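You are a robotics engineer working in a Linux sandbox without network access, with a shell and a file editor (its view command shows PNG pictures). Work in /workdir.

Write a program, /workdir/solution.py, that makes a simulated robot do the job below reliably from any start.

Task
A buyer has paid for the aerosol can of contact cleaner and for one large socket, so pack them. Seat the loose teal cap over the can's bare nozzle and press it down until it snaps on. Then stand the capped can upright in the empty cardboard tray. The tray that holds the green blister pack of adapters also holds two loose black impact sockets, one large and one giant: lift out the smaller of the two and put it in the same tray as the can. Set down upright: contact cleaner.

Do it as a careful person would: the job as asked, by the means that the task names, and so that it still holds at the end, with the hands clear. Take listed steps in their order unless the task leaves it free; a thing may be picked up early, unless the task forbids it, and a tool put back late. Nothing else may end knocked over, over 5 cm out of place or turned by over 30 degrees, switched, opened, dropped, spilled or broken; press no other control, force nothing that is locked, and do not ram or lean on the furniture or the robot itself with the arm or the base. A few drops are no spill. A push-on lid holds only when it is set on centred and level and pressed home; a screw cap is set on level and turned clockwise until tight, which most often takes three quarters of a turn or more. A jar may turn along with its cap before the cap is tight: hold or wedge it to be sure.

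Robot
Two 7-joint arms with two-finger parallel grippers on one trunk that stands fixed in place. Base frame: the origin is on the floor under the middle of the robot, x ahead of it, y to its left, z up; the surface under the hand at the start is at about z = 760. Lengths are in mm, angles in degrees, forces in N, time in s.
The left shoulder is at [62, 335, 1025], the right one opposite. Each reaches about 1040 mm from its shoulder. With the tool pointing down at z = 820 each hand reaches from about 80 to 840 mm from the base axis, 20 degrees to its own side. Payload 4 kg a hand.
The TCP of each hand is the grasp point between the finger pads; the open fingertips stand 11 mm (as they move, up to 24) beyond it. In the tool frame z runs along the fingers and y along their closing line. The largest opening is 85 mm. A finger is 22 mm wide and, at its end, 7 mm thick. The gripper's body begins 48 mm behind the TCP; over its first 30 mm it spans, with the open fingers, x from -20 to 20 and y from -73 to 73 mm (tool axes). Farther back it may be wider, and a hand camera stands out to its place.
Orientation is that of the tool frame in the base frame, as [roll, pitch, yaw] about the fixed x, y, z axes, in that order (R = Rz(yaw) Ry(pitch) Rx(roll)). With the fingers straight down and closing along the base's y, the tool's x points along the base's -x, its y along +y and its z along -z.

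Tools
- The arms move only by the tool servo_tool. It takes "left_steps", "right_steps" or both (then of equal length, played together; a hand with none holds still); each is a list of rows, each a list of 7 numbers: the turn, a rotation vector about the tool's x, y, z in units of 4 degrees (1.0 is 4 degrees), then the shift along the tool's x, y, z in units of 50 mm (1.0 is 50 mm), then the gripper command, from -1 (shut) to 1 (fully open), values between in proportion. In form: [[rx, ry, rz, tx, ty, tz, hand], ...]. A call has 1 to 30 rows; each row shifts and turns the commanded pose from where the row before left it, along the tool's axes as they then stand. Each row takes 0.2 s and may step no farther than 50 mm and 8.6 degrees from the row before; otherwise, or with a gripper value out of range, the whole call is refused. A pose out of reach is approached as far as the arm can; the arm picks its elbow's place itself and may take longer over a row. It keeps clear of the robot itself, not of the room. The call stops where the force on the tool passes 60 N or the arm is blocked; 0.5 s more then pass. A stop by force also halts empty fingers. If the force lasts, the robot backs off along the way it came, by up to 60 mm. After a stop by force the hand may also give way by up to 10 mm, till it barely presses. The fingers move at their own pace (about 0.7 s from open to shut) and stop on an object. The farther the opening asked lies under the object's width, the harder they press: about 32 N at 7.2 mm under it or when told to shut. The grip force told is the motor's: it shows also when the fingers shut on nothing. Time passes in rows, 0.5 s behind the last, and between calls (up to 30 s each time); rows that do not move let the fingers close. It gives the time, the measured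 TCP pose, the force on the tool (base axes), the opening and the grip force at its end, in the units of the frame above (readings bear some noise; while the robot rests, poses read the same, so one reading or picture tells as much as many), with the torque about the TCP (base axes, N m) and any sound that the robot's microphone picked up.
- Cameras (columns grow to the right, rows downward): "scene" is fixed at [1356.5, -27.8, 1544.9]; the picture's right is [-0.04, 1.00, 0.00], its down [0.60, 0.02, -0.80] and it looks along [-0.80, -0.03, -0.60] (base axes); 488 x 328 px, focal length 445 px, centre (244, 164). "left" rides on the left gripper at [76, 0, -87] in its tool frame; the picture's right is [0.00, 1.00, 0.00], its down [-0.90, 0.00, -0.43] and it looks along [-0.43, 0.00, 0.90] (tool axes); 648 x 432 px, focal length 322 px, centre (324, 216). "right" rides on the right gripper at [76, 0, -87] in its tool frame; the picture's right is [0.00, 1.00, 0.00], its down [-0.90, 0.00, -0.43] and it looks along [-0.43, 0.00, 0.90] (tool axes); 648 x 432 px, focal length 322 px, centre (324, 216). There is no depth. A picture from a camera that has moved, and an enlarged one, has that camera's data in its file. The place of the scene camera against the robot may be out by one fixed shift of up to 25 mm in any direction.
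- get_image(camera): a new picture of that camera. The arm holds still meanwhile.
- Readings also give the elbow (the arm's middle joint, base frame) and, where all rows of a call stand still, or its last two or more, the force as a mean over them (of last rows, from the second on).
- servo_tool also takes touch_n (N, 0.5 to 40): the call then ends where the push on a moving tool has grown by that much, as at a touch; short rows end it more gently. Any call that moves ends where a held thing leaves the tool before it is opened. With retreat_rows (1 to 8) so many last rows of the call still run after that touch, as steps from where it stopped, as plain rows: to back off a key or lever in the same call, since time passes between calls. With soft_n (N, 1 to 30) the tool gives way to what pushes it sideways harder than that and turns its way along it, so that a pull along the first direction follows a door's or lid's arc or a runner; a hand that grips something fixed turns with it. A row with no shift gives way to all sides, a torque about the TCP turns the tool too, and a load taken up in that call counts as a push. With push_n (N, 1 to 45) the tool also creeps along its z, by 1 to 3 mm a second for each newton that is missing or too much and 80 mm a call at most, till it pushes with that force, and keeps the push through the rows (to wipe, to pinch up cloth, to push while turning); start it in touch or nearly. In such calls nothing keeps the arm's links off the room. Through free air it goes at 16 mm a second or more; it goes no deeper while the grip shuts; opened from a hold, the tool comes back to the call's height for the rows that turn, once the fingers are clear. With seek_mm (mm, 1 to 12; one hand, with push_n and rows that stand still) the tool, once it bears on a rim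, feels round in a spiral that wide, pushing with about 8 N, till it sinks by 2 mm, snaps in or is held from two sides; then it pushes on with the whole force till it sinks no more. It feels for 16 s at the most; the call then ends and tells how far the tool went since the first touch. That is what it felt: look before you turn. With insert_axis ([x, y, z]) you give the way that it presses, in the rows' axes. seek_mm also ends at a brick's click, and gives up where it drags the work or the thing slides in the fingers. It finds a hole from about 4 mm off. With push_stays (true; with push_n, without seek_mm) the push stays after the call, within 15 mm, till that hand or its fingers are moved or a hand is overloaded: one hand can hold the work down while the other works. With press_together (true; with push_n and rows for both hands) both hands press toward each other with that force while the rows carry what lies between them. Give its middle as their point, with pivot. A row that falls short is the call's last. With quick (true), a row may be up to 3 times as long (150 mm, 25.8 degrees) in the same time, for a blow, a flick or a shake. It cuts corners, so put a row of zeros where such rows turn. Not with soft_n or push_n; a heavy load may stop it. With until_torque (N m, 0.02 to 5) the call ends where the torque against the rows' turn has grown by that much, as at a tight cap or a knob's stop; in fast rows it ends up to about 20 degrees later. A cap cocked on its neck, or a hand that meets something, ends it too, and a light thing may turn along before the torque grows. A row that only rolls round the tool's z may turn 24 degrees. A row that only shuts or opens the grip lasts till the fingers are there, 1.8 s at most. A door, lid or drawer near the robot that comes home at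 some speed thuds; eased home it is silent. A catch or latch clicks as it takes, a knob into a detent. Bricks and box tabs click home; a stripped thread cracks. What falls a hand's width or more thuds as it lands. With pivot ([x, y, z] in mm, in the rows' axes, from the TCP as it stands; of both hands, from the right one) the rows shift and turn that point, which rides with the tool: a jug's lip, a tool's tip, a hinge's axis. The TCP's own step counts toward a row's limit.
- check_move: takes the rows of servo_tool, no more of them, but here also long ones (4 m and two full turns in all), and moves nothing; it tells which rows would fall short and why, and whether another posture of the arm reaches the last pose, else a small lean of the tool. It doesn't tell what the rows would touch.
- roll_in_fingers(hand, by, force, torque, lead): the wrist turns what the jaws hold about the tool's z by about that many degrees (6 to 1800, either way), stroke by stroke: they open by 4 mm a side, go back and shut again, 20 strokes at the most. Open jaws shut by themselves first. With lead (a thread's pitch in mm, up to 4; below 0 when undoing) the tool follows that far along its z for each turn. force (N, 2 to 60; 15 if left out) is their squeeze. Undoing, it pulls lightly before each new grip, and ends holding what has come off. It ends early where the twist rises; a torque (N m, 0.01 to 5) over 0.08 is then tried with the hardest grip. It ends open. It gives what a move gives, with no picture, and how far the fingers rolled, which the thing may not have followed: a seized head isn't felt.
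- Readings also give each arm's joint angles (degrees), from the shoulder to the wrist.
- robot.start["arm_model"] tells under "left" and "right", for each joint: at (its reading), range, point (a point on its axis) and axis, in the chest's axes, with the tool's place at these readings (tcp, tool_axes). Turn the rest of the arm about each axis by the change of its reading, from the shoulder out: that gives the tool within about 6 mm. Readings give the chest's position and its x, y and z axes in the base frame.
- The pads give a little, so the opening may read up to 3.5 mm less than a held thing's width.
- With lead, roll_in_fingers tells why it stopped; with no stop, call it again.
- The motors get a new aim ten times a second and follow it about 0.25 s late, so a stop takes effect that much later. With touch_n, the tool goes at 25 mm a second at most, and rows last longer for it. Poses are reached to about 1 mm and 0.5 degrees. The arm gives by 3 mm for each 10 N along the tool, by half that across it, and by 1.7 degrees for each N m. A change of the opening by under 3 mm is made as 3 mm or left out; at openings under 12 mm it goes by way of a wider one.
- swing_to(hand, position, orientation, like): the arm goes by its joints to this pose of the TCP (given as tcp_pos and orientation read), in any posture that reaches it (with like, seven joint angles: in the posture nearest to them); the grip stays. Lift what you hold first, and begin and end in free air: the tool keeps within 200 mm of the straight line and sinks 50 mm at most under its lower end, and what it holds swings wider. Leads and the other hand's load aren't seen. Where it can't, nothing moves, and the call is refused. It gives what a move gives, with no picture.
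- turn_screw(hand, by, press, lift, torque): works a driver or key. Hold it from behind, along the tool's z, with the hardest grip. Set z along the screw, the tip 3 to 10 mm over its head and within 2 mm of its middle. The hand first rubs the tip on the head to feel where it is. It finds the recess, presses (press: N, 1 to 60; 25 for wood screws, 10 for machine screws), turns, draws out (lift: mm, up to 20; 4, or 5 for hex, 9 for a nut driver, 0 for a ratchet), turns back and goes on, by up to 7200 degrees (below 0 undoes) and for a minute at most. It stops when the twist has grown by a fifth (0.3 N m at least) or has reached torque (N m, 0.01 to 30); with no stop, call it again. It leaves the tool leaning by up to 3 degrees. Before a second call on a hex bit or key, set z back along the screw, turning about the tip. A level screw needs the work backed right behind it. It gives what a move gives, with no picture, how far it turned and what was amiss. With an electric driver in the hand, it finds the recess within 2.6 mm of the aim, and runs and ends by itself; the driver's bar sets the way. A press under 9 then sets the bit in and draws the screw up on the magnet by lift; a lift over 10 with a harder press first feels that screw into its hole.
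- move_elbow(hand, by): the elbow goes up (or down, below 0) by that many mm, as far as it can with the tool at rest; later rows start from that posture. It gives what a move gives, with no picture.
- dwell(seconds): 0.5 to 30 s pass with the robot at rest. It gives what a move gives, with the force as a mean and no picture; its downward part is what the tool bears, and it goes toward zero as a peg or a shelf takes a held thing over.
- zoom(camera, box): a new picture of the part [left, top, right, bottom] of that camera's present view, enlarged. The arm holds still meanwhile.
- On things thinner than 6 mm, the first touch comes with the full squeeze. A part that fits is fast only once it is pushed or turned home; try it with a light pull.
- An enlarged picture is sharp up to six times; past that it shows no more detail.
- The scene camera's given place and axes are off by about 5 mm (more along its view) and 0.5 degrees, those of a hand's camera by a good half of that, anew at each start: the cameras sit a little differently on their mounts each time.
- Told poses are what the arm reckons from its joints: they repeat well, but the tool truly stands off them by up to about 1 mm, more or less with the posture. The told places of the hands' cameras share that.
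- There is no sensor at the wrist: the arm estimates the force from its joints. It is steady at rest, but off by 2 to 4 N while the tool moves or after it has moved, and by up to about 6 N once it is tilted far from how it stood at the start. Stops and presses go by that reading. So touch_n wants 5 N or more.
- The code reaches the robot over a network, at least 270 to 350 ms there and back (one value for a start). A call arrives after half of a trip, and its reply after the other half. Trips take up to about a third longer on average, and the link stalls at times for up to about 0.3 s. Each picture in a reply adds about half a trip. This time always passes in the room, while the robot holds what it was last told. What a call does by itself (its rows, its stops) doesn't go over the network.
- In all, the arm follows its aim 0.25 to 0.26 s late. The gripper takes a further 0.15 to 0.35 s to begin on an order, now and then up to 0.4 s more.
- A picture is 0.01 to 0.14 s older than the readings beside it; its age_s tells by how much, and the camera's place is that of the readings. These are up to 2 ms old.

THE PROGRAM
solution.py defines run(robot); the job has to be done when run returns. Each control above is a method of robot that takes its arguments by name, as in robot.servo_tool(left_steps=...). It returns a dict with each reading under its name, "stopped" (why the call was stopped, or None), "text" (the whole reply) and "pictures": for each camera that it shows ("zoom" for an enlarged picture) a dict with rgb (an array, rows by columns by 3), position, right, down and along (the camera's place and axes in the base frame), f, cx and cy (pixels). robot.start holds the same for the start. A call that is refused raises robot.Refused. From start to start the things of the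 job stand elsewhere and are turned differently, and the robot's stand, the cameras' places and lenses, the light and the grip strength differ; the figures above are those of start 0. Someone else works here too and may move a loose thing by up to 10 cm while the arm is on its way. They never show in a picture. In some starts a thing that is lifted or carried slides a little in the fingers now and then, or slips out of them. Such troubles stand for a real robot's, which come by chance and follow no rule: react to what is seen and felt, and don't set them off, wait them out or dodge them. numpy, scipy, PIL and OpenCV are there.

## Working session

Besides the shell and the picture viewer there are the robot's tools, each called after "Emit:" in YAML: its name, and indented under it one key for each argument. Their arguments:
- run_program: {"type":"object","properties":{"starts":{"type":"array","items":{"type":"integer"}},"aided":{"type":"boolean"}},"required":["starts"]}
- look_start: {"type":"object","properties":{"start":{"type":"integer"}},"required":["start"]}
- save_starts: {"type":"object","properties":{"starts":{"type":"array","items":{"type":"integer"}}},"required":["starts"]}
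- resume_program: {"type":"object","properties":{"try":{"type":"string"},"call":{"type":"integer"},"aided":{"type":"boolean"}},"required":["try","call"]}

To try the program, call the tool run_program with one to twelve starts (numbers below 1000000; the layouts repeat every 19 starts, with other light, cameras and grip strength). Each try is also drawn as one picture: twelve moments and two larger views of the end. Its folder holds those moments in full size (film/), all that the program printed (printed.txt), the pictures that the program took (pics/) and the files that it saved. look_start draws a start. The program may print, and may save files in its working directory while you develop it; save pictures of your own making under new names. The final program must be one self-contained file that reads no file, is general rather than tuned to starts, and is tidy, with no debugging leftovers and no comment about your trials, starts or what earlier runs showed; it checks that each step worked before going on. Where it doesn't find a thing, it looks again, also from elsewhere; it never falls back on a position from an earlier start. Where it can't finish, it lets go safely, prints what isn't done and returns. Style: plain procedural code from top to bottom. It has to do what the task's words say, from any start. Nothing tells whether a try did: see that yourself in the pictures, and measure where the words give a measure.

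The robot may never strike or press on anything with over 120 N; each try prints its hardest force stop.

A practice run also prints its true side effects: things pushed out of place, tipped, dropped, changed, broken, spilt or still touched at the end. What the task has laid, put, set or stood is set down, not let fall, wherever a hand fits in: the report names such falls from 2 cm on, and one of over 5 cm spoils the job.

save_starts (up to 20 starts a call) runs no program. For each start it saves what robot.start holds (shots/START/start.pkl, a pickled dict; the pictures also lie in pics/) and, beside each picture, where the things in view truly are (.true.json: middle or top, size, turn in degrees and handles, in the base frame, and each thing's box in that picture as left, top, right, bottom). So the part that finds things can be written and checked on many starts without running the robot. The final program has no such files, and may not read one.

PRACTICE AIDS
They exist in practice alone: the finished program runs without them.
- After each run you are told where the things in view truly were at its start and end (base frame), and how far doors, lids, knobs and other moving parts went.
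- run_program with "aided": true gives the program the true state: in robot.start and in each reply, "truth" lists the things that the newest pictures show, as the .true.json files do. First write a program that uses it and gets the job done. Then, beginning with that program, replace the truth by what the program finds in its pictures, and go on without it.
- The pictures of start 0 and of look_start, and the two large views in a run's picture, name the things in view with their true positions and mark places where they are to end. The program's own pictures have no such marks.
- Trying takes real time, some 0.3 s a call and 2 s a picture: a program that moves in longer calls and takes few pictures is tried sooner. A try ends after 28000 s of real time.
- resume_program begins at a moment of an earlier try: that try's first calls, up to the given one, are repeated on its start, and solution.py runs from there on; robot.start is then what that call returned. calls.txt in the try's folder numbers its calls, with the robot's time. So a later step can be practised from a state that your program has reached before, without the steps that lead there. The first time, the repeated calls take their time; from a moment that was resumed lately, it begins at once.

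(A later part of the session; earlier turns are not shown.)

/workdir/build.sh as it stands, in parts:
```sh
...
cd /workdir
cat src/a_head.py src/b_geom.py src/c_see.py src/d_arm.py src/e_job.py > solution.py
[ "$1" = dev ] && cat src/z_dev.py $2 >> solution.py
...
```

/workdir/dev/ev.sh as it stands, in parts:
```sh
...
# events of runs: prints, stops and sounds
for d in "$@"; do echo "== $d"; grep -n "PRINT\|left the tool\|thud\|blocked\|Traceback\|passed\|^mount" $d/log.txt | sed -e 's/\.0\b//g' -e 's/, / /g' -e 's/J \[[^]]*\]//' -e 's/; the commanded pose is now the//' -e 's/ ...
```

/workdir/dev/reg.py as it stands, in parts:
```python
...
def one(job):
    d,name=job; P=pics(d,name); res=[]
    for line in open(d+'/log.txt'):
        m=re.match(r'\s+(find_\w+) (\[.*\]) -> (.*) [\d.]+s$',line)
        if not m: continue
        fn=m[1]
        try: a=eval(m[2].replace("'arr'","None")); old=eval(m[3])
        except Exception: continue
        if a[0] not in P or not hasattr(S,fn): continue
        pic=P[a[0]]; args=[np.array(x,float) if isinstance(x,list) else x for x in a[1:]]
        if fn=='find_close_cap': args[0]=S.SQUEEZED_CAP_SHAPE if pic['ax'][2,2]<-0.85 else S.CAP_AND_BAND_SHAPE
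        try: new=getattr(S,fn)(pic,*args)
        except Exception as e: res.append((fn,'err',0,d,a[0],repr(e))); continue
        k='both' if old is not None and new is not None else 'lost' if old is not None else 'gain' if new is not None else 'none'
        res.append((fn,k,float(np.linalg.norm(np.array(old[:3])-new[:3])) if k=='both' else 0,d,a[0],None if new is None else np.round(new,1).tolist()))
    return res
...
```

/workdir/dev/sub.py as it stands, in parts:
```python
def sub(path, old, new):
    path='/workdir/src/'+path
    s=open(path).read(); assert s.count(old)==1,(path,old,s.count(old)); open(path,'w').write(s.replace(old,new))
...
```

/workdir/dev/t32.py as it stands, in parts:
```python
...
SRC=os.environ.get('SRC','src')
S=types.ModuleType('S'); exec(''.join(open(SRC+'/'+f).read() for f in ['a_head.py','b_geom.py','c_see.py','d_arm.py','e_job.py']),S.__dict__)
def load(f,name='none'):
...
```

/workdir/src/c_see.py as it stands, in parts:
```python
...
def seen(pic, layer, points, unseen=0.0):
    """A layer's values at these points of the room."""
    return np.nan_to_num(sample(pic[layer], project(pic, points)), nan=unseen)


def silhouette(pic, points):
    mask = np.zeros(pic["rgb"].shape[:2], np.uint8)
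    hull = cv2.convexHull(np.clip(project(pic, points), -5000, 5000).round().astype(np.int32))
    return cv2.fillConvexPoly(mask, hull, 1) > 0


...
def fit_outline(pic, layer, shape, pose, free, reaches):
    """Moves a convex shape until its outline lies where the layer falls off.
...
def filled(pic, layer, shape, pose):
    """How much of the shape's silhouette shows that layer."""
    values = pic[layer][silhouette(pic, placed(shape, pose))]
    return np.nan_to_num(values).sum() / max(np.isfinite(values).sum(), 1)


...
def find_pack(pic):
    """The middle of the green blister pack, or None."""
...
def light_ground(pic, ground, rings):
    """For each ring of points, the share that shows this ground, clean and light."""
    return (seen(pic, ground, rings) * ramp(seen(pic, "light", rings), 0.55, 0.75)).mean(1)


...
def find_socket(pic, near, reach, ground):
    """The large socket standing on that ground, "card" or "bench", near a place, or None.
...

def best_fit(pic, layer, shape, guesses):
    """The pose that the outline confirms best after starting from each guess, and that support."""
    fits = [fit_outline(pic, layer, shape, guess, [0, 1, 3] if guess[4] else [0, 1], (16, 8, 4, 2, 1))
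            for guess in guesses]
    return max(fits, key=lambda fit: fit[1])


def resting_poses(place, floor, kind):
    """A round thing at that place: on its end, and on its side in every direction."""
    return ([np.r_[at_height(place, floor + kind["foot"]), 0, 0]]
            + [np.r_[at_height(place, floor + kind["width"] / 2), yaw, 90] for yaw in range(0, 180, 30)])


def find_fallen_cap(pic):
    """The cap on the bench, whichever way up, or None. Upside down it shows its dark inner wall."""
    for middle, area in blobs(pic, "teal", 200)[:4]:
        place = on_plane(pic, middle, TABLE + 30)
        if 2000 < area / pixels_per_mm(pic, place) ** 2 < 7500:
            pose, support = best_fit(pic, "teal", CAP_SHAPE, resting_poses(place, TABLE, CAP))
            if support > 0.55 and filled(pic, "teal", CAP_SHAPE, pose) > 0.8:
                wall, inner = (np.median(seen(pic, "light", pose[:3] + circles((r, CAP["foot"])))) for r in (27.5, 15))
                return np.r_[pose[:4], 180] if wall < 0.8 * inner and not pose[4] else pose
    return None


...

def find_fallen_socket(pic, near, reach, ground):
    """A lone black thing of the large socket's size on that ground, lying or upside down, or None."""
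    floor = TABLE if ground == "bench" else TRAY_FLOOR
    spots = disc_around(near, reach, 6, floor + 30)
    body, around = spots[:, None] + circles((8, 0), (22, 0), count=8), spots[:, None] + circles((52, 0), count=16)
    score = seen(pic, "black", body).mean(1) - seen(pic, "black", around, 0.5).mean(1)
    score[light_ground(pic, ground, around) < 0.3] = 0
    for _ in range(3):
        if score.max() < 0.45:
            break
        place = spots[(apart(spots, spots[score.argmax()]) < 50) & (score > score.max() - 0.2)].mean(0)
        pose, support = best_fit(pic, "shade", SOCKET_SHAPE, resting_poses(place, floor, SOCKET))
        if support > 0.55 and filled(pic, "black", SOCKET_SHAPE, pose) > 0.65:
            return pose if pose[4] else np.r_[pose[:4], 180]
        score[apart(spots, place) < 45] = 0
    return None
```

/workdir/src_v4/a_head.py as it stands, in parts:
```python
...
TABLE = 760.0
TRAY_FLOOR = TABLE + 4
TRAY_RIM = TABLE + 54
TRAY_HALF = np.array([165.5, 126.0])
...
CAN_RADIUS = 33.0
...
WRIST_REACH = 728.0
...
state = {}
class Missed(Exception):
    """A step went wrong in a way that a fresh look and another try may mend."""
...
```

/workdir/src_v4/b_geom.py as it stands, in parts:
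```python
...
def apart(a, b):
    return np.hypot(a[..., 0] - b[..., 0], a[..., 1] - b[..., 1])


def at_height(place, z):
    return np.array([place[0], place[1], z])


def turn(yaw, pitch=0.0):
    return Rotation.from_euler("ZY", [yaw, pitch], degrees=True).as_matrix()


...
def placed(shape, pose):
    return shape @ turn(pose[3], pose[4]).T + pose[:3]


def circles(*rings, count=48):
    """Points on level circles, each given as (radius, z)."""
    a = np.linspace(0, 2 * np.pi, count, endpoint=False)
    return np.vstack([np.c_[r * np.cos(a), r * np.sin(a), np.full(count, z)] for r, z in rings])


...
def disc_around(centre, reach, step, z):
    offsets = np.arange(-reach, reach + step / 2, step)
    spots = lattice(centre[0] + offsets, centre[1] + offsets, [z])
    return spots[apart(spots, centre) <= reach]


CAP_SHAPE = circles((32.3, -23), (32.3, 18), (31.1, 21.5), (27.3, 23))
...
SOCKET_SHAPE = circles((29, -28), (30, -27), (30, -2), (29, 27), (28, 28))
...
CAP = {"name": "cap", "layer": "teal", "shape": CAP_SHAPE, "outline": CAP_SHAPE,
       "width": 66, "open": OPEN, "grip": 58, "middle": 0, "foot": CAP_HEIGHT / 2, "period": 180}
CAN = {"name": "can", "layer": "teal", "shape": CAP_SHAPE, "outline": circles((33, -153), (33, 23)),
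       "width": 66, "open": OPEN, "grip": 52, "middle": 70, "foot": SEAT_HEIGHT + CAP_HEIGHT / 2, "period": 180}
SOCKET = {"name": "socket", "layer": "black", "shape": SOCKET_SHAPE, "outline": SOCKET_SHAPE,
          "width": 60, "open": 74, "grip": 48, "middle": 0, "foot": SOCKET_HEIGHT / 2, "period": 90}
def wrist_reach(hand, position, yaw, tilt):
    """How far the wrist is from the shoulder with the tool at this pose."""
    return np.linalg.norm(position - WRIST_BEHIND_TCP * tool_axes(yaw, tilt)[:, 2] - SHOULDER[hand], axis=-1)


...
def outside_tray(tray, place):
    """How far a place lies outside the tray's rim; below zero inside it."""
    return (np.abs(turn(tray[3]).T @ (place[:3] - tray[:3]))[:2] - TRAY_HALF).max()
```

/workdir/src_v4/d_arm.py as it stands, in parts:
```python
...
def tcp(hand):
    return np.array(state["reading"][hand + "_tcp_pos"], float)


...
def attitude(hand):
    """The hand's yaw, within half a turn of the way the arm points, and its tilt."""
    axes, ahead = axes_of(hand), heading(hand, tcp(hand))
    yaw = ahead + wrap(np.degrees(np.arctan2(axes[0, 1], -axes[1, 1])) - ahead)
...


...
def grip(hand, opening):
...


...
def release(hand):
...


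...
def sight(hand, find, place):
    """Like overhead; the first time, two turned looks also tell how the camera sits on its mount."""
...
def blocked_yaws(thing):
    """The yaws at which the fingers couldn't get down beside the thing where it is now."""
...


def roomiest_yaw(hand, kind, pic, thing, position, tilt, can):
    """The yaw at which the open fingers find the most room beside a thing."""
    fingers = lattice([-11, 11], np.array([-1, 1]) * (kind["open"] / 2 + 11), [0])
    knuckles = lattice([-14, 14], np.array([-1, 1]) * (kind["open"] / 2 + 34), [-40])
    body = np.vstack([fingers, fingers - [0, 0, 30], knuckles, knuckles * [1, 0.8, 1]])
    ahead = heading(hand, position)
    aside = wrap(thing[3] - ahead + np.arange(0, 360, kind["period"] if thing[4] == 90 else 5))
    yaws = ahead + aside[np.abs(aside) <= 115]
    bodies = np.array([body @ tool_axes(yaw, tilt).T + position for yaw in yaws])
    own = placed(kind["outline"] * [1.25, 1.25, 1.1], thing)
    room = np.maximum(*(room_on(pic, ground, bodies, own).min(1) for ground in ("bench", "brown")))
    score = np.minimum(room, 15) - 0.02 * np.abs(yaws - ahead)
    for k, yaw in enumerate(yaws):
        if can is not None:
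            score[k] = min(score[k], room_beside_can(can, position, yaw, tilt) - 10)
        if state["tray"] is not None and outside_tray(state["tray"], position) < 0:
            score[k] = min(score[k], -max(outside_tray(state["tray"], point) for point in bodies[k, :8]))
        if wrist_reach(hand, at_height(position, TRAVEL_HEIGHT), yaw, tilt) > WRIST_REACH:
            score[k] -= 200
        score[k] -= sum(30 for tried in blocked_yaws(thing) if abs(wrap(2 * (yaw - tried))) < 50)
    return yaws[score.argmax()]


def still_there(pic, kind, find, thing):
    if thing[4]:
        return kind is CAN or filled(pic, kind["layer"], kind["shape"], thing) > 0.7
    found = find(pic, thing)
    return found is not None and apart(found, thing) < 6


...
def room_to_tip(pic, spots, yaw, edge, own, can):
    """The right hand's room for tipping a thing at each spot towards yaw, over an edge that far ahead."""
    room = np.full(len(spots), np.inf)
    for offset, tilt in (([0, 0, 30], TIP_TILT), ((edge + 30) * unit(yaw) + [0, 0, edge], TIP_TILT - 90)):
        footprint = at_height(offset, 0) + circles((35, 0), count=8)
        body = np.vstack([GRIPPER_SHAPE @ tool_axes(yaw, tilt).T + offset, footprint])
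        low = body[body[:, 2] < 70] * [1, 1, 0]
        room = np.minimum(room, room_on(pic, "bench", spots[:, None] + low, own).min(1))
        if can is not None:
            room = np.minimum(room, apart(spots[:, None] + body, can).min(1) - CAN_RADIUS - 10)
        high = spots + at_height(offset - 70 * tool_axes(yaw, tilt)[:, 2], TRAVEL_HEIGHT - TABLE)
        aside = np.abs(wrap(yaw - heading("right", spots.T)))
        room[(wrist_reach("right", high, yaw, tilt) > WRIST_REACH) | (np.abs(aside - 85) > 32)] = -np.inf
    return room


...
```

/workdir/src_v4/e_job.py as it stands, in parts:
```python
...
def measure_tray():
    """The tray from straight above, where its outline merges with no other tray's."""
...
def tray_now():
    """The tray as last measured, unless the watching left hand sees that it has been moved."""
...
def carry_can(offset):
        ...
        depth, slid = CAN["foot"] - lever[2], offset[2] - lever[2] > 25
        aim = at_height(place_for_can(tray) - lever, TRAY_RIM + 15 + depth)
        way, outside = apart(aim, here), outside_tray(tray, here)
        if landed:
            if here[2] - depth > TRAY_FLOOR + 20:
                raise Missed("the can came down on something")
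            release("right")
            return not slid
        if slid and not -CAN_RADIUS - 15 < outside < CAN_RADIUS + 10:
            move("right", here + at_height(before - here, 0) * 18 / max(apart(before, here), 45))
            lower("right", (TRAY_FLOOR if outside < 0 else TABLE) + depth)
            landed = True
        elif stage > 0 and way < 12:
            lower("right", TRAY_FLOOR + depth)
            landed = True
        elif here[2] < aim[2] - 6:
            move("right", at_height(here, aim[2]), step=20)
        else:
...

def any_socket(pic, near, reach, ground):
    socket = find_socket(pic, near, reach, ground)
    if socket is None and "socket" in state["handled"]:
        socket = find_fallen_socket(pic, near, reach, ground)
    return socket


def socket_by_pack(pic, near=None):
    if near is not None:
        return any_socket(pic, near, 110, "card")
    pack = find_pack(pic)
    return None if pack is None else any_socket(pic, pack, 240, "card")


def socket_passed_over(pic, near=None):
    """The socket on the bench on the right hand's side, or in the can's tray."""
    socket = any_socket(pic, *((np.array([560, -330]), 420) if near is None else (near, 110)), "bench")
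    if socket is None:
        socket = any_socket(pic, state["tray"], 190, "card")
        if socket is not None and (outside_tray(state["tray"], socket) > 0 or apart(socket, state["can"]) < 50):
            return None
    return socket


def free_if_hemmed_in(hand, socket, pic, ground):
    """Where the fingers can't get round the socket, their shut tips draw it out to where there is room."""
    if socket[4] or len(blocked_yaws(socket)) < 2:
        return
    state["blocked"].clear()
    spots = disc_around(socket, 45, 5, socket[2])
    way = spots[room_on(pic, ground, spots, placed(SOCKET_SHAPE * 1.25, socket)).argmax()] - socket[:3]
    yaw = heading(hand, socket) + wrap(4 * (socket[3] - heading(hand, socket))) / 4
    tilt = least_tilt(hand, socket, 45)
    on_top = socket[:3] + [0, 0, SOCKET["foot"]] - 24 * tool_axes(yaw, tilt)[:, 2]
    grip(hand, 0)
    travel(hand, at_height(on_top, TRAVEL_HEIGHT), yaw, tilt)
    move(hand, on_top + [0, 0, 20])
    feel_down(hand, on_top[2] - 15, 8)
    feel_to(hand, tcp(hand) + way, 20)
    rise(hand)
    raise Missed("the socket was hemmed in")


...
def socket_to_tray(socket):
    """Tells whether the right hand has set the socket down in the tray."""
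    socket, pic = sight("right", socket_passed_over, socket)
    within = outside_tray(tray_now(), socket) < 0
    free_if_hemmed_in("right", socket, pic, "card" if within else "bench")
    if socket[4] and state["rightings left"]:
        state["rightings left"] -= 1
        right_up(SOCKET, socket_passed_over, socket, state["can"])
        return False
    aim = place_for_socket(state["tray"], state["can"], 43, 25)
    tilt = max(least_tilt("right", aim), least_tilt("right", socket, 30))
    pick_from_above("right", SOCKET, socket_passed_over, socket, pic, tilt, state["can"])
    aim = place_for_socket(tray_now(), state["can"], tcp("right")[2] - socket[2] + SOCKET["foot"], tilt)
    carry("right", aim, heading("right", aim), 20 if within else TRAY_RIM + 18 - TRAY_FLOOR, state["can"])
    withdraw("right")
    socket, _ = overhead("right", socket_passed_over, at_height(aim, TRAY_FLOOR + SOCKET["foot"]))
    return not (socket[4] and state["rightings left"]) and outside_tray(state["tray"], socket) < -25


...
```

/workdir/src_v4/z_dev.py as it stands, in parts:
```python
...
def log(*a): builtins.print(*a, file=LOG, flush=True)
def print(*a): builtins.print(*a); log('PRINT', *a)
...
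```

```bash
cd /workdir && export OMP_NUM_THREADS=1 OPENBLAS_NUM_THREADS=1; python - <<'E'
import sys; sys.path.insert(0,'dev')
from sub import *
sub('b_geom.py','''    return (np.abs(turn(tray[3]).T @ (place[:3] - tray[:3]))[:2] - TRAY_HALF).max()''',
'''    return (np.abs((place[..., :3] - tray[:3]) @ turn(tray[3]))[..., :2] - TRAY_HALF).max(-1)''')
s=open('src/c_see.py').read()
i=s.index('def find_fallen_socket')
s=s[:i]+'''def lone_black(pic, pose):
    """How well a lone black patch fills the large socket's outline at that pose."""
    collar, surround = (silhouette(pic, placed(SOCKET_SHAPE * k, pose)) for k in (1.06, 1.35))
    around = pic["black"][surround & ~collar]
    return filled(pic, "black", SOCKET_SHAPE, pose) - np.nansum(around) / max(np.isfinite(around).sum(), 1)


def find_fallen_socket(pic, spots, ground):
    """A lone black thing of the large socket's size at one of these spots, lying or upside down, or None."""
    floor, least = (TABLE, 1.65) if ground == "bench" else (TRAY_FLOOR, 1.15)
    body, around = circles((8, 0), (22, 0), count=8), circles((52, 0), count=16)
    score = (seen(pic, "black", spots[:, None] + body).mean(1)
             - seen(pic, "black", spots[:, None] + around, 0.5).mean(1))
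    score[light_ground(pic, ground, spots[:, None] + around) < 0.1] = 0
    best = None
    for _ in range(3):
        if score.max(initial=0) < 0.45:
            break
        place = spots[(apart(spots, spots[score.argmax()]) < 50) & (score > score.max() - 0.2)].mean(0)
        clear = light_ground(pic, ground, (place + around)[None])[0]
        for pose, support in resting_fits(pic, "shade", SOCKET, place, floor):
            merit = support + lone_black(pic, pose) + clear / 2
            if merit > least and filled(pic, "black", SOCKET_SHAPE, pose) > 0.55:
                best, least = pose if pose[4] else np.r_[pose[:4], 180], merit
        score[apart(spots, place) < 45] = 0
    return best
'''+'\n'*(len(s)-len(s.rstrip('\n'))-1)
a,b=s.index('def best_fit'),s.index('def find_fallen_cap')
s=s[:a]+'''def resting_fits(pic, layer, kind, place, floor):
    """Outline fits of a round thing near a place: on its end, and on its side in every direction."""
    guesses = ([np.r_[at_height(place, floor + kind["foot"]), 0, 0]]
               + [np.r_[at_height(place, floor + kind["width"] / 2), yaw, 90] for yaw in range(0, 180, 30)])
    return [fit_outline(pic, layer, kind["shape"], guess, [0, 1, 3] if guess[4] else [0, 1], (16, 8, 4, 2, 1))
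            for guess in guesses]


'''+s[b:]
s=s.replace('''best_fit(pic, "teal", CAP_SHAPE, resting_poses(place, TABLE, CAP))''','''max(resting_fits(pic, "teal", CAP, place, TABLE), key=lambda fit: fit[1])''')
open('src/c_see.py','w').write(s)

s=open('src/e_job.py').read()
a,b=s.index('def any_socket'),s.index('def free_if_hemmed_in')
s=s[:a]+'''def socket_by_pack(pic, near=None):
    near, reach = (find_pack(pic), 240) if near is None else (near, 110)
    if near is None:
        return None
    socket = find_socket(pic, near, reach, "card")
    if socket is None and "socket" in state["handled"]:
        return find_fallen_socket(pic, disc_around(near, reach, 6, TRAY_FLOOR + 30), "card")
    return socket


def socket_passed_over(pic, near=None):
    """The socket on the bench on the right hand's side, or in the can's tray."""
    near, reach = (np.array([560, -330]), 420) if near is None else (near, 110)
    tray, can = state["tray"], state["can"]
    on_bench, in_tray = disc_around(near, reach, 6, TABLE + 30), disc_around(tray, 190, 6, TRAY_FLOOR + 30)
    on_bench = on_bench[outside_tray(tray, on_bench) > 0]
    in_tray = in_tray[(outside_tray(tray, in_tray) < 0) & (apart(in_tray, can) > 55)]
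    socket = find_socket(pic, near, reach, "bench")
    if socket is None:
        socket = find_socket(pic, tray, 190, "card")
        if socket is not None and (outside_tray(tray, socket) > 0 or apart(socket, can) < 50):
            socket = None
    if socket is None:
        socket = find_fallen_socket(pic, on_bench, "bench")
    return find_fallen_socket(pic, in_tray, "card") if socket is None else socket


'''+s[b:]
open('src/e_job.py','w').write(s)
sub('e_job.py','''    if socket[4] or len(blocked_yaws(socket)) < 2:''','''    if len(blocked_yaws(socket)) < 2:''')
sub('e_job.py','''    socket, pic = sight("right", socket_passed_over, socket)
    within = outside_tray(tray_now(), socket) < 0
''','''    if outside_tray(tray_now(), socket) < 0:
        measure_tray()
    socket, pic = sight("right", socket_passed_over, socket)
    within = outside_tray(state["tray"], socket) < 0
''')
sub('e_job.py','''        if slid and not -CAN_RADIUS - 15 < outside < CAN_RADIUS + 10:
''','''        if slid and (here[2] - depth < TRAY_RIM - 8 or not -CAN_RADIUS - 15 < outside < CAN_RADIUS + 10):
''')
sub('d_arm.py','''-max(outside_tray(state["tray"], point) for point in bodies[k, :8]))''','''-outside_tray(state["tray"], bodies[k, :8]).max())''') if '-max(outside_tray' in open('src/d_arm.py').read() else sub('e_job.py','''-max(outside_tray(state["tray"], point) for point in bodies[k, :8]))''','''-outside_tray(state["tray"], bodies[k, :8]).max())''')
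E
./build.sh dev; time python dev/t32.py none v
```

```text
1379 solution.py
== none {'ok': 321, 'class': 12, 'unseen': 57, 'missed': 11, 'wrong': 19}
('bench', 'far') {'ok': 146, 'class': 7, 'unseen': 42, 'missed': 6, 'wrong': 17} err 2.1 010:1:052c 011:13:003m 019:33:070m 019:33:074m 019:33:114m 022:35:055w 022:37:058w 022:37:084c 022:37:094c 023:35:059c 023:35:065w 023:36:060w 023:36:076c 023:36:081w 023:36:101w 023:37:052w 023:37:058w 024:35:068c 024:35:073w 026
('bench', 'near') {'ok': 17, 'unseen': 1, 'wrong': 1, 'missed': 1} err 1.6 026:51:050w 032:533:065m
('bench', 'over') {'ok': 64} err 1.5 
('source', 'far') {'ok': 15, 'wrong': 1} err 0.9 023:25:060w
('source', 'near') {'ok': 18, 'missed': 4} err 1.6 023:25:070m 023:37:046m 023:37:049m 024:37:056m
('source', 'over') {'ok': 19} err 1.1 
('tray', 'far') {'ok': 29, 'unseen': 14, 'class': 5} err 4.4 036:1016:089c 036:1016:090c 036:1016:111c 036:1016:115c 036:1016:127c
('tray', 'near') {'ok': 3} err 1.3 
('tray', 'over') {'ok': 10} err 1.3 
real	3m40.598s
user	6m53.714s
sys	0m18.971s
```

```bash
cd /workdir && python - <<'E'
import sys; sys.path.insert(0,'dev')
from sub import *
import re
for f in ('d_arm.py','e_job.py'):
    if 'kind["shape"], thing) > 0.7' in open('src/'+f).read(): sub(f,'kind["shape"], thing) > 0.7','kind["shape"], thing) > 0.55')
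E
cat > dev/f6.py <<'E'
# lets the can slide, and the socket drop, near the tray's rim
_move = move; _did = set()
def move(hand, target, yaw=None, tilt=None, step=40):
    seed = int(abs(state['robot'].start['left_tcp_pos'][0]) * 10) + int(abs(state['robot'].start['right_tcp_pos'][1]) * 10)
    if hand == 'right' and state['home'][hand] is not None and state['tray'] is not None and apart(target, tcp(hand)) > 25:
        kind = 'can' if attitude(hand)[1] > 50 else 'sock'
        at = [45, 36, 20, -20, -38][seed % 5] if kind == 'can' else [18, -12, -22, -32, 8, -18][seed % 6]
        a, b = outside_tray(state['tray'], tcp(hand)), outside_tray(state['tray'], target)
        if kind not in _did and a > at >= b:
            _did.add(kind); log('FORCED', kind, at)
            p = next(p for p in np.linspace(tcp(hand), target, 100) if outside_tray(state['tray'], p) <= at + 0.01)
            _move(hand, p)
            if kind == 'sock':
                release(hand); raise Missed('forced drop')
            grip(hand, 70); grip(hand, CAN['grip'])
    _move(hand, target, yaw, tilt, step)
E
./build.sh dev dev/f6.py
```

```text
1395 solution.py
```

Emit:
run_program:
  starts: [1020,1021,1022,1023,1024,1025]
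  aided: true

```text
start 1020: the program ran to its end; ended at 604 s after 326 calls; force stops 0; side effects: none; picture: runs/037_start1020/film.png
truly, at the start (base frame, mm): contact cleaner can middle [410.0, -85.0, 841.0], turned -79.0 degrees; sold tray top [750.0, -260.0, 764.0], turned -90.0 degrees; large impact socket middle [587.0, 325.0, 792.0], turned -52.0 degrees; impact socket middle [430.0, 86.0, 794.0], turned -34.0 degrees; socket middle [418.0, 161.0, 794.0], turned -21.0 degrees; sliding t-bar middle [554.0, 234.0, 838.0], turned 175.0 degrees; impact socket middle [520.0, 105.0, 796.0], turned -4.0 degrees; socket middle [487.0, 180.0, 796.0], turned -86.0 degrees; sliding head middle [567.0, 233.0, 838.0], slid to 0.0 (shut -171.0, open 197.0); lid middle [460.0, -250.0, 783.0], turned -90.0 degrees; impact socket middle [547.0, 166.0, 795.0], turned -17.0 degrees; drive adapter middle [637.0, 201.0, 827.0], turned -6.0 degrees; heavy socket tray middle [551.0, 118.0, 790.0], turned -90.0 degrees; impact socket middle [613.0, 74.0, 794.0], turned -57.0 degrees; impact socket middle [598.0, 186.0, 790.0], turned -59.0 degrees; impact socket middle [637.0, 136.0, 794.0], turned -26.0 degrees
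truly, at the end (base frame, mm): contact cleaner can middle [801.0, -259.0, 844.0], turned -157.0 degrees; sold tray top [750.0, -260.0, 764.0], turned -90.0 degrees; large impact socket middle [672.0, -220.0, 792.0], turned 101.0 degrees; lid middle [801.0, -259.0, 916.0], turned -143.0 degrees; drive adapter middle [637.0, 201.0, 827.0], turned -6.0 degrees; sliding head middle [567.0, 233.0, 838.0], slid to 0.0 (shut -171.0, open 197.0); sliding t-bar middle [554.0, 234.0, 838.0], turned 175.0 degrees; impact socket middle [613.0, 75.0, 794.0], turned -56.0 degrees; impact socket middle [637.0, 136.0, 794.0], turned -26.0 degrees; impact socket middle [520.0, 105.0, 796.0], turned -3.0 degrees; impact socket middle [547.0, 166.0, 795.0], turned -17.0 degrees; sold tray middle [750.0, -260.0, 787.0], turned -90.0 degrees; impact socket middle [598.0, 186.0, 790.0], turned -59.0 degrees; drive adapter middle [676.0, 213.0, 810.0], turned -77.0 degrees; impact socket middle [699.0, 63.0, 794.0], turned -71.0 degrees; impact socket middle [707.0, 130.0, 791.0], turned -55.0 degrees
truly, parts that move: sliding head slides from -171 (shut) to 197 (open) mm: 0 at the start, 0 to 0 on the way, 0 at the end
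Trying again: the can slid in the fingers
Trying again: forced drop
Trying again: the held thing slipped out
Done: the capped can and the large socket stand in the tray.

start 1021: the program ran to its end; ended at 452 s after 255 calls; force stops 0; side effects: none; picture: runs/037_start1021/film.png
truly, at the start (base frame, mm): contact cleaner can middle [475.0, -216.0, 841.0], turned 101.0 degrees; sold tray top [750.0, -360.0, 764.0], turned -90.0 degrees; large impact socket middle [587.0, 225.0, 792.0], turned -52.0 degrees; sliding head middle [567.0, 133.0, 838.0], slid to 0.0 (shut -171.0, open 197.0); sliding t-bar middle [554.0, 134.0, 838.0], turned 175.0 degrees; drive adapter middle [637.0, 101.0, 827.0], turned -6.0 degrees; impact socket middle [520.0, 5.0, 796.0], turned -4.0 degrees; impact socket middle [547.0, 66.0, 795.0], turned -17.0 degrees; socket middle [487.0, 80.0, 796.0], turned -86.0 degrees; impact socket middle [613.0, -26.0, 794.0], turned -57.0 degrees; impact socket middle [637.0, 36.0, 794.0], turned -26.0 degrees; impact socket middle [598.0, 86.0, 790.0], turned -59.0 degrees; impact socket middle [430.0, -14.0, 794.0], turned -34.0 degrees; heavy socket tray middle [551.0, 18.0, 790.0], turned -90.0 degrees; socket middle [418.0, 61.0, 794.0], turned -21.0 degrees; drive adapter middle [676.0, 113.0, 810.0], turned -77.0 degrees
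truly, at the end (base frame, mm): contact cleaner can middle [820.0, -364.0, 844.0], turned 42.0 degrees; sold tray top [765.0, -364.0, 764.0], turned -92.0 degrees; large impact socket middle [686.0, -402.0, 792.0], turned 155.0 degrees; lid middle [820.0, -364.0, 916.0], turned -159.0 degrees; sliding head middle [567.0, 133.0, 838.0], slid to 0.0 (shut -171.0, open 197.0); sliding t-bar middle [554.0, 134.0, 838.0], turned 175.0 degrees; drive adapter middle [637.0, 101.0, 827.0], turned -6.0 degrees; drive adapter middle [676.0, 113.0, 810.0], turned -77.0 degrees; impact socket middle [598.0, 86.0, 790.0], turned -59.0 degrees; impact socket middle [547.0, 66.0, 795.0], turned -17.0 degrees; impact socket middle [637.0, 36.0, 794.0], turned -26.0 degrees; sold tray middle [765.0, -364.0, 787.0], turned -92.0 degrees; flat screwdriver middle [867.0, 185.0, 873.0], turned 3.0 degrees; impact socket middle [679.0, 74.0, 789.0], turned -77.0 degrees; socket middle [487.0, 80.0, 796.0], turned -86.0 degrees; flat screwdriver middle [847.0, 182.0, 841.0], turned 3.0 degrees
truly, parts that move: sliding head slides from -171 (shut) to 197 (open) mm: 0 at the start, 0 to 0 on the way, 0 at the end
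Trying again: the can slid in the fingers
Trying again: the socket isn't where it was seen
Trying again: forced drop
Done: the capped can and the large socket stand in the tray.

start 1022: the program ran to its end; ended at 698 s after 384 calls; force stops 0; side effects: none; picture: runs/037_start1022/film.png
truly, at the start (base frame, mm): contact cleaner can middle [436.0, -146.0, 841.0], turned 27.0 degrees; sold tray top [750.0, -310.0, 764.0], turned -90.0 degrees; large impact socket middle [587.0, 275.0, 792.0], turned -52.0 degrees; socket middle [418.0, 111.0, 794.0], turned -21.0 degrees; impact socket middle [430.0, 36.0, 794.0], turned -34.0 degrees; socket middle [487.0, 130.0, 796.0], turned -86.0 degrees; impact socket middle [520.0, 55.0, 796.0], turned -4.0 degrees; sliding t-bar middle [554.0, 184.0, 838.0], turned 175.0 degrees; sliding head middle [567.0, 183.0, 838.0], slid to 0.0 (shut -171.0, open 197.0); lid middle [460.0, -300.0, 783.0], turned -90.0 degrees; impact socket middle [547.0, 116.0, 795.0], turned -17.0 degrees; heavy socket tray middle [551.0, 68.0, 790.0], turned -90.0 degrees; drive adapter middle [637.0, 151.0, 827.0], turned -6.0 degrees; impact socket middle [613.0, 24.0, 794.0], turned -57.0 degrees; impact socket middle [598.0, 136.0, 790.0], turned -59.0 degrees; impact socket middle [637.0, 86.0, 794.0], turned -26.0 degrees
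truly, at the end (base frame, mm): contact cleaner can middle [804.0, -311.0, 844.0], turned -46.0 degrees; sold tray top [750.0, -310.0, 764.0], turned -90.0 degrees; large impact socket middle [668.0, -274.0, 792.0], turned 31.0 degrees; lid middle [804.0, -311.0, 916.0], turned -142.0 degrees; sliding head middle [567.0, 183.0, 838.0], slid to 0.0 (shut -171.0, open 197.0); sliding t-bar middle [554.0, 184.0, 838.0], turned 175.0 degrees; drive adapter middle [637.0, 151.0, 827.0], turned -6.0 degrees; impact socket middle [637.0, 86.0, 794.0], turned -26.0 degrees; impact socket middle [547.0, 116.0, 795.0], turned -17.0 degrees; drive adapter middle [676.0, 163.0, 810.0], turned -77.0 degrees; impact socket middle [598.0, 136.0, 790.0], turned -59.0 degrees; impact socket middle [613.0, 24.0, 794.0], turned -57.0 degrees; impact socket middle [520.0, 55.0, 796.0], turned -4.0 degrees; sold tray middle [750.0, -310.0, 787.0], turned -90.0 degrees; impact socket middle [679.0, 124.0, 789.0], turned -77.0 degrees; socket middle [487.0, 130.0, 796.0], turned -86.0 degrees
truly, parts that move: sliding head slides from -171 (shut) to 197 (open) mm: 0 at the start, 0 to 0 on the way, 0 at the end; pliers handle turns from 0 (shut) to 32 (open) degrees: 0.8 at the start, 0.8 to 0.8 on the way, 0.8 at the end
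Trying again: forced drop
Trying again: the right hand can't reach its aim
Done: the capped can and the large socket stand in the tray.

start 1023: the program ran to its end; ended at 297 s after 166 calls; force stops 0; side effects: none; picture: runs/037_start1023/film.png
truly, at the start (base frame, mm): contact cleaner can middle [559.0, -142.0, 841.0], turned -89.0 degrees; sold tray top [800.0, -260.0, 764.0], turned -90.0 degrees; large impact socket middle [637.0, 325.0, 792.0], turned -52.0 degrees; lid middle [510.0, -250.0, 783.0], turned -90.0 degrees; impact socket middle [480.0, 86.0, 794.0], turned -34.0 degrees; socket middle [468.0, 161.0, 794.0], turned -21.0 degrees; socket middle [537.0, 180.0, 796.0], turned -86.0 degrees; impact socket middle [570.0, 105.0, 796.0], turned -4.0 degrees; sliding t-bar middle [604.0, 234.0, 838.0], turned 175.0 degrees; sliding head middle [617.0, 233.0, 838.0], slid to 0.0 (shut -171.0, open 197.0); impact socket middle [597.0, 166.0, 795.0], turned -17.0 degrees; heavy socket tray middle [601.0, 118.0, 790.0], turned -90.0 degrees; impact socket middle [663.0, 74.0, 794.0], turned -57.0 degrees; drive adapter middle [687.0, 201.0, 827.0], turned -6.0 degrees; impact socket middle [648.0, 186.0, 790.0], turned -59.0 degrees; impact socket middle [687.0, 136.0, 794.0], turned -26.0 degrees
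truly, at the end (base frame, mm): contact cleaner can middle [851.0, -260.0, 844.0], turned -138.0 degrees; sold tray top [800.0, -260.0, 764.0], turned -90.0 degrees; large impact socket middle [723.0, -216.0, 792.0], turned 85.0 degrees; lid middle [851.0, -260.0, 916.0], turned -132.0 degrees; sliding head middle [617.0, 233.0, 838.0], slid to 0.0 (shut -171.0, open 197.0); sliding t-bar middle [604.0, 234.0, 838.0], turned 175.0 degrees; drive adapter middle [687.0, 201.0, 827.0], turned -6.0 degrees; impact socket middle [570.0, 105.0, 796.0], turned -4.0 degrees; impact socket middle [597.0, 166.0, 795.0], turned -17.0 degrees; impact socket middle [663.0, 74.0, 794.0], turned -57.0 degrees; socket middle [537.0, 180.0, 796.0], turned -86.0 degrees; impact socket middle [687.0, 136.0, 794.0], turned -26.0 degrees; sold tray middle [800.0, -260.0, 787.0], turned -90.0 degrees; impact socket middle [648.0, 186.0, 790.0], turned -59.0 degrees; impact socket middle [480.0, 86.0, 794.0], turned -34.0 degrees; heavy socket tray middle [601.0, 118.0, 790.0], turned -90.0 degrees
truly, parts that move: sliding head slides from -171 (shut) to 197 (open) mm: 0 at the start, 0 to 0 on the way, 0 at the end
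Trying again: the fingers came down on something
Trying again: the held thing slipped out
Done: the capped can and the large socket stand in the tray.

start 1024: the program ran to its end; ended at 370 s after 210 calls; force stops 0; side effects: none; picture: runs/037_start1024/film.png
truly, at the start (base frame, mm): contact cleaner can middle [485.0, -230.0, 841.0], turned -159.0 degrees; sold tray top [800.0, -360.0, 764.0], turned -90.0 degrees; large impact socket middle [637.0, 225.0, 792.0], turned -52.0 degrees; sliding t-bar middle [604.0, 134.0, 838.0], turned 175.0 degrees; sliding head middle [617.0, 133.0, 838.0], slid to 0.0 (shut -171.0, open 197.0); impact socket middle [570.0, 5.0, 796.0], turned -4.0 degrees; socket middle [537.0, 80.0, 796.0], turned -86.0 degrees; impact socket middle [480.0, -14.0, 794.0], turned -34.0 degrees; impact socket middle [597.0, 66.0, 795.0], turned -17.0 degrees; socket middle [468.0, 61.0, 794.0], turned -21.0 degrees; drive adapter middle [687.0, 101.0, 827.0], turned -6.0 degrees; impact socket middle [663.0, -26.0, 794.0], turned -57.0 degrees; heavy socket tray middle [601.0, 18.0, 790.0], turned -90.0 degrees; impact socket middle [648.0, 86.0, 790.0], turned -59.0 degrees; impact socket middle [687.0, 36.0, 794.0], turned -26.0 degrees; lid middle [510.0, -350.0, 783.0], turned -90.0 degrees
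truly, at the end (base frame, mm): contact cleaner can middle [877.0, -367.0, 844.0], turned 136.0 degrees; sold tray top [821.0, -367.0, 764.0], turned -92.0 degrees; large impact socket middle [734.0, -403.0, 792.0], turned -51.0 degrees; lid middle [877.0, -367.0, 916.0], turned -109.0 degrees; sliding head middle [617.0, 133.0, 838.0], slid to 0.0 (shut -171.0, open 197.0); sliding t-bar middle [604.0, 134.0, 838.0], turned 175.0 degrees; drive adapter middle [687.0, 101.0, 827.0], turned -6.0 degrees; impact socket middle [597.0, 66.0, 795.0], turned -17.0 degrees; socket middle [537.0, 80.0, 796.0], turned -86.0 degrees; impact socket middle [648.0, 86.0, 790.0], turned -59.0 degrees; sold tray middle [821.0, -367.0, 787.0], turned -92.0 degrees; impact socket middle [570.0, 5.0, 796.0], turned -4.0 degrees; drive adapter middle [726.0, 113.0, 810.0], turned -77.0 degrees; impact socket middle [687.0, 36.0, 794.0], turned -26.0 degrees; extension bar middle [644.0, 122.0, 774.0], turned 178.0 degrees; socket middle [468.0, 61.0, 794.0], turned -21.0 degrees
truly, parts that move: sliding head slides from -171 (shut) to 197 (open) mm: 0 at the start, 0 to 0 on the way, 0 at the end
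Trying again: the can slid in the fingers
Trying again: the socket isn't where it was seen
Trying again: the held thing slipped out
Trying again: the held thing slipped out
Done: the capped can and the large socket stand in the tray.

start 1025: the program ran to its end; ended at 434 s after 255 calls; force stops 0; side effects: none; picture: runs/037_start1025/film.png
truly, at the start (base frame, mm): contact cleaner can middle [616.0, -212.0, 841.0], turned 135.0 degrees; sold tray top [850.0, -360.0, 764.0], turned -90.0 degrees; large impact socket middle [687.0, 225.0, 792.0], turned -52.0 degrees; socket middle [518.0, 61.0, 794.0], turned -21.0 degrees; impact socket middle [530.0, -14.0, 794.0], turned -34.0 degrees; socket middle [587.0, 80.0, 796.0], turned -86.0 degrees; sliding t-bar middle [654.0, 134.0, 838.0], turned 175.0 degrees; sliding head middle [667.0, 133.0, 838.0], slid to 0.0 (shut -171.0, open 197.0); impact socket middle [620.0, 5.0, 796.0], turned -4.0 degrees; lid middle [560.0, -350.0, 783.0], turned -90.0 degrees; impact socket middle [647.0, 66.0, 795.0], turned -17.0 degrees; heavy socket tray middle [651.0, 18.0, 790.0], turned -90.0 degrees; giant impact socket middle [611.0, 264.0, 806.0], turned -122.0 degrees; impact socket middle [698.0, 86.0, 790.0], turned -59.0 degrees; drive adapter middle [737.0, 101.0, 827.0], turned -6.0 degrees; impact socket middle [713.0, -26.0, 794.0], turned -57.0 degrees
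truly, at the end (base frame, mm): contact cleaner can middle [898.0, -358.0, 844.0], turned 97.0 degrees; sold tray top [850.0, -360.0, 764.0], turned -90.0 degrees; large impact socket middle [773.0, -400.0, 792.0], turned 170.0 degrees; lid middle [898.0, -358.0, 916.0], turned -110.0 degrees; sliding t-bar middle [654.0, 134.0, 838.0], turned 175.0 degrees; sliding head middle [667.0, 133.0, 838.0], slid to 0.0 (shut -171.0, open 197.0); drive adapter middle [737.0, 101.0, 827.0], turned -6.0 degrees; socket middle [587.0, 80.0, 796.0], turned -86.0 degrees; impact socket middle [647.0, 66.0, 795.0], turned -17.0 degrees; sold tray middle [850.0, -360.0, 787.0], turned -90.0 degrees; socket middle [518.0, 61.0, 794.0], turned -21.0 degrees; impact socket middle [620.0, 5.0, 796.0], turned -4.0 degrees; impact socket middle [698.0, 86.0, 790.0], turned -59.0 degrees; impact socket middle [530.0, -14.0, 794.0], turned -34.0 degrees; giant impact socket middle [611.0, 264.0, 806.0], turned -122.0 degrees; impact socket middle [737.0, 36.0, 794.0], turned -26.0 degrees
truly, parts that move: sliding head slides from -171 (shut) to 197 (open) mm: 0 at the start, 0 to 0 on the way, 0 at the end
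Trying again: the held thing slipped out
Trying again: the socket isn't where it was seen
Trying again: the held thing slipped out
Trying again: forced drop
Trying again: the held thing slipped out
Done: the capped can and the large socket stand in the tray.
```

```bash
cd /workdir && for s in 1020 1021 1022 1023 1024 1025; do echo "== $s"; grep -n "FORCED\|PRINT\|truth sock.*tilt [1-9][0-9]\|truth can.*tilt [1-9][0-9]\|tip_over\|left the tool\|truth tray" runs/037_start$s/log.txt | sed -e 's/\.0\b//g' -e 's/, / /g' -e 's/ F .*left the tool/ LEFT/' -e 's/  */ /g' -e 's/yaw.*//' -e 's/Trying again: //' -e 's/tip_over.*/TIP/' -e 's/truth //' -e 's/PRINT //' | awk '{k=$0; sub(/^[0-9]+:/,"",k); if (k!=p) print; p=k}' | cut -c1-60 | tr '\n' ';'; echo; done; n=$(grep -n "can't reach" runs/037_start1022/log.txt | cut -d: -f1); sed -n "$((n-14)),$((n+8))p" runs/037_start1022/log.txt | sed -e 's/\.0\b//g' -e 's/, / /g' | cut -c1-160
```

```text
== 1020
2: tray [ 750. -260. 764.] tilt None ;73:the can slid in the fingers;109:FORCED can -20;120: can [ 615. -165. 894.] tilt 10 ;124: can [ 616. -166. 912.] tilt 10 ;216:FORCED sock 18;220: sock [670. -76. 788.] tilt 180 ;221:forced drop;249: sock [671. -75. 859.] tilt 180 ;251: sock [ 468. -301. 860.] tilt 179 ;253: sock [ 468. -300. 857.] tilt 180 ;255: sock [ 469. -300. 788.] tilt 180 ;279: sock [ 469. -240. 791.] tilt 91 ;282: sock [ 471. -240. 789.] tilt 90 ;283: TIP;328: t430.6 r [471 -181.3 875.2] [20.2 -0.3] LEFT; the comma;329: sock [ 548. -305. 789.] tilt 178 ;330:the held thing slipped out;332: sock [ 551. -311. 788.] tilt 180 ;357: sock [ 550. -311. 805.] tilt 179 ;359: sock [ 554. -310. 811.] tilt 180 ;361: sock [ 551. -311. 808.] tilt 180 ;363: sock [ 470. -329. 808.] tilt 180 ;365: sock [ 470. -330. 788.] tilt 180 ;389: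 sock [ 470. -269. 790.] tilt 92 ;392: sock [ 464. -269. 790.] tilt 92 ;393: TIP;416: sock [ 464. -269. 789.] tilt 90 ;421: TIP;459:Done: the capped can and the large socket stand in the t;
== 1021
2: tray [ 750. -360. 764.] tilt None ;73:FORCED can 36;79: tray [ 754. -361. 764.] tilt None ;86: tray [ 765. -364. 764.] tilt None ;102:the can slid in the fingers;227:the socket isn't where it was seen;247:FORCED sock 8;251: sock [ 457. -288. 790.] tilt 177 ;252:forced drop;254: sock [ 457. -288. 788.] tilt 180 ;275: sock [ 467. -346. 790.] tilt 93 ;278: sock [ 467. -347. 790.] tilt 92 ;279: TIP;302: sock [ 476. -389. 790.] tilt 90 ;304: sock [ 474. -391. 789.] tilt 90 ;306: TIP;374:Done: the capped can and the large socket stand in the t;
== 1022
2: tray [ 750. -310. 764.] tilt None ;77:FORCED can -20;185:FORCED sock 8;189: sock [ 643. -150. 790.] tilt 92 ;190:forced drop;216: sock [ 642. -150. 789.] tilt 90 ;218: sock [ 642. -150. 862.] tilt 90 ;220: sock [ 498. -571. 859.] tilt 91 ;222: sock [ 499. -572. 861.] tilt 91 ;224: sock [ 499. -572. 789.] tilt 91 ;226: sock [ 498. -572. 789.] tilt 90 ;249: sock [ 497. -629. 788.] tilt 180 ;252: TIP;274: sock [ 483. -689. 791.] tilt 95 ;276: sock [ 484. -689. 790.] tilt 92 ;278: sock [ 497. -688. 790.] tilt 94 ;279: TIP;306: sock [ 497. -689. 790.] tilt 93 ;308: sock [ 497. -688. 810.] tilt 93 ;310: sock [ 469. -663. 811.] tilt 93 ;312: sock [ 469. -662. 790.] tilt 93 ;314: sock [ 469. -663. 790.] tilt 92 ;339: sock [ 468. -662. 790.] tilt 94 ;341: sock [ 453. -713. 800.] tilt 50 ;345: sock [ 478. -614. 788.] tilt 180 ;346: TIP;368: sock [ 474. -673. 792.] tilt 97 ;370: sock [ 475. -674. 790.] tilt 92 ;372: sock [ 471. -673. 790.] tilt 92 ;373: TIP;378:the right hand can't reach its aim;404: sock [ 471. -674. 789.] tilt 90 ;406: sock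 [ 470. -673. 808.] tilt 90 ;408: sock [ 459. -632. 809.] tilt 90 ;410: sock [ 459. -633. 789.] tilt 90 ;437: sock [ 459. -633. 808.] tilt 90 ;439: sock [ 458. -630. 810.] tilt 90 ;441: sock [ 458. -631. 789.] tilt 90 ;468: sock [ 454. -630. 808.] tilt 90 ;470: sock [ 459. -630. 809.] tilt 90 ;472: sock [ 459. -630. 789.] tilt 90 ;497: sock [ 455. -684. 798.] tilt 25 ;501: TIP;549:Done: the capped can and the large socket stand in the t;
== 1023
2: tray [ 800. -260. 764.] tilt None ;77:FORCED can -20;178:the fingers came down on something;199:FORCED sock -12;200: t245.5 r [666.6 -73.4 873.3] [77.4 0.4] LEFT; the comma;202:the held thing slipped out;241:Done: the capped can and the large socket stand in the t;
== 1024
2: tray [ 800. -360. 764.] tilt None ;70:FORCED can 45;80: tray [ 821. -367. 764.] tilt None ;92:the can slid in the fingers;212:the socket isn't where it was seen;230: t285.6 r [496.7 -176.9 874.9] [126.7 5.1] LEFT; the com;232:the held thing slipped out;254:FORCED sock -22;255: t317.4 r [615.1 -289.7 876] [128.1 5.3] LEFT; the comma;257:the held thing slipped out;297:Done: the capped can and the large socket stand in the t;
== 1025
2: tray [ 850. -360. 764.] tilt None ;76:FORCED can -20;172: t208.7 r [600 -166.9 875.8] [77 10.1] LEFT; the command;174:the held thing slipped out;193:the socket isn't where it was seen;214: t250.9 r [637.4 -256.5 874.8] [-1 10.2] LEFT; the comma;216:the held thing slipped out;240:FORCED sock 8;244: sock [ 553. -309. 788.] tilt 180 ;245:forced drop;266: t311.7 r [563.4 -366.8 791] [-79.9 -35] LEFT; the comma;267: sock [ 556. -328. 788.] tilt 180 ;268:the held thing slipped out;292: sock [ 555. -387. 790.] tilt 92 ;294: sock [ 555. -386. 790.] tilt 93 ;296: sock [ 560. -385. 790.] tilt 92 ;297: TIP;318: sock [ 561. -386. 789.] tilt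 90 ;323: TIP;361:Done: the capped can and the large socket stand in the t;
    t461.1 r [475.2 -556.4 827.6] [-90.2 55.1] F [-2.3 -0.6 -1.3] gap 85.2 0.1 J [30 55 40 113 47 32 -137] el 1262  
    t464.8 r [475.1 -614.3 787.4] [-90.2 54.6] F [-1.1 0 0.3] gap 85.2 0.1 J [25 63 44 113 52 21 -141] el 1211  
    t466.4 r [476.6 -613.2 787.7] [-90.1 54.6] F [1.7 -0.3 0.8] gap 59.5 31.7 J [25 63 44 113 52 21 -141] el 1213  
    t469.7 r [473.6 -673.1 791.8] [-90 -35.1] F [-1.3 -1.9 1.8] gap 59.2 31.3 J [-61 70 -28 50 2 89 -46] el 1172  
        truth sock [ 474. -673.  792.] tilt 97 yaw 0
    t471.2 r [474.6 -673.8 789.2] [-90.1 -35.2] F [0.9 -2.6 -0.4] gap 59.2 31.6 J [-61 70 -28 50 2 89 -46] el 1169  the force on the tool changed by as much as 
        truth sock [ 475. -674.  790.] tilt 92 yaw 0
    t472.6 r [475.1 -671.9 789.2] [-90 -35.2] F [0.8 -0.6 -0.2] gap 84.8 0.2 J [-61 70 -28 50 2 89 -46] el 1171  
        truth sock [ 471. -673.  790.] tilt 92 yaw 0
   tip_over ['socket' [475.6 -613.7 788 0 180] 270 30] -> None 0.0s
    t474.9 r [474.7 -712 846.7] [-90.1 -35.2] F [0.5 -1.1 -0.1] gap 84.8 0.1 J [-60 71 -27 35 1 102 -45] el 1165  
    t476.6 r [474.3 -712.7 974.3] [-91.2 -34.1] F [0.5 0.3 1.1] gap 84.8 0.2 J [-57 64 -17 24 -10 117 -48] el 1212  
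    t477.7 r [473.5 -712.3 975.7] [-91.1 -34.2] F [0.8 -0.4 -0.2] gap 84.8 0.1 J [-59 65 -31 23 1 117 -51] el 1205  
    t478.6 r [473.4 -711.4 977] [-91.2 -34.2] F [1.3 0.6 -0.3] gap 84.8 0 J [-59 65 -31 24 1 117 -51] el 1206  
PRINT Trying again: the right hand can't reach its aim
    t479.7 r [473.4 -711.3 978.5] [-91.1 -34.2] F [1 -0.1 -0.4] gap 84.8 0 J [-59 65 -31 24 1 117 -51] el 1207  
    t481.4 r [472.4 -710.3 979.9] [-91.1 -34] F [1.2 -0.2 -0.1] gap 84.8 0 J [-59 65 -30 24 1 118 -51] el 1207  
    t482.5 r [472.2 -710.1 982] [-91 -34] F [1.2 0 0.8] gap 84.8 0 J [-59 65 -30 23 1 118 -51] el 1208  
    t483.5 r [472.1 -710.5 982.7] [-91.6 -34] F [1.3 -0.4 0.1] gap 84.8 0.1 J [-59 64 -30 24 1 118 -52] el 1210  
    t484.5 l [600 110.1 1120.2] [-85.1 55.2] F [-3.1 -1.3 1.8] gap 85.2 0 J [-36 48 -69 74 -8 61 72] el 1311  
    t488.7 r [499 -279.8 1099] [7.2 24.8] F [-0.4 1.4 -1] gap 84.8 0.1 J [-49 4 -58 100 5 53 -3] el 1445  
   find_socket ['pic84' [560 -330] 420 'bench'] -> None 0.9s
   find_socket ['pic84' [747.1 -312.6 787 0.3 0] 190 'card'] -> None 0.3s
```

```bash
cd /workdir && export OMP_NUM_THREADS=1 OPENBLAS_NUM_THREADS=1; python - <<'E'
import sys; sys.path.insert(0,'dev')
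from sub import *
old='''        room[(wrist_reach("right", high, yaw, tilt) > WRIST_REACH) | (np.abs(aside - 85) > 32)] = -np.inf
'''
new='''        leeway = np.minimum(WRIST_REACH - wrist_reach("right", high, yaw, tilt), 3 * (32 - np.abs(aside - 85)))
        room = np.minimum(room, leeway + 8)
'''
for f in ('d_arm.py','e_job.py'):
    if old in open('src/'+f).read(): sub(f,old,new); print(f)
E
sed -i 's/        if a\[0\] not in P or not hasattr(S,fn): continue/        if a[0] not in P or not hasattr(S,fn) or fn=="find_fallen_socket": continue/' dev/reg.py
timeout 560 python dev/reg.py none,green,dark runs/036_start101{0,2,3,7} runs/037_start1021 runs/032_start517 $(grep -l "find_fallen_can.*-> \[" runs/*/log.txt | head -2 | xargs -n1 dirname) | grep -v "find_tray\|find_pack\|find_valve\|find_close\|find_bare"
```

```text
d_arm.py
== none
  find_cap            both 90 none 87  dev med 0.0 p95 0.1 max 0.5 
  find_fallen_can     both 26 gain 1 lost 3 none 25  dev med 0.3 p95 3.3 max 4.1 25:28 25:46 36:27
  find_socket         both 61 none 7  dev med 0.0 p95 0.1 max 0.1 
== green
  find_cap            both 90 none 87  dev med 0.0 p95 0.1 max 0.4 
  find_fallen_can     both 26 gain 1 lost 3 none 25  dev med 0.3 p95 3.5 max 4.4 25:28 25:46 36:27
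  find_socket         both 61 none 7  dev med 0.0 p95 0.1 max 0.1 
== dark
  find_cap            both 90 none 87  dev med 0.1 p95 1.0 max 4.8 
  find_fallen_can     both 23 gain 1 lost 6 none 25  dev med 0.3 p95 1.4 max 3.7 25:28 25:34 25:40 25:46 25:52 36:27
  find_socket         both 61 none 7  dev med 0.0 p95 0.1 max 0.1 
```

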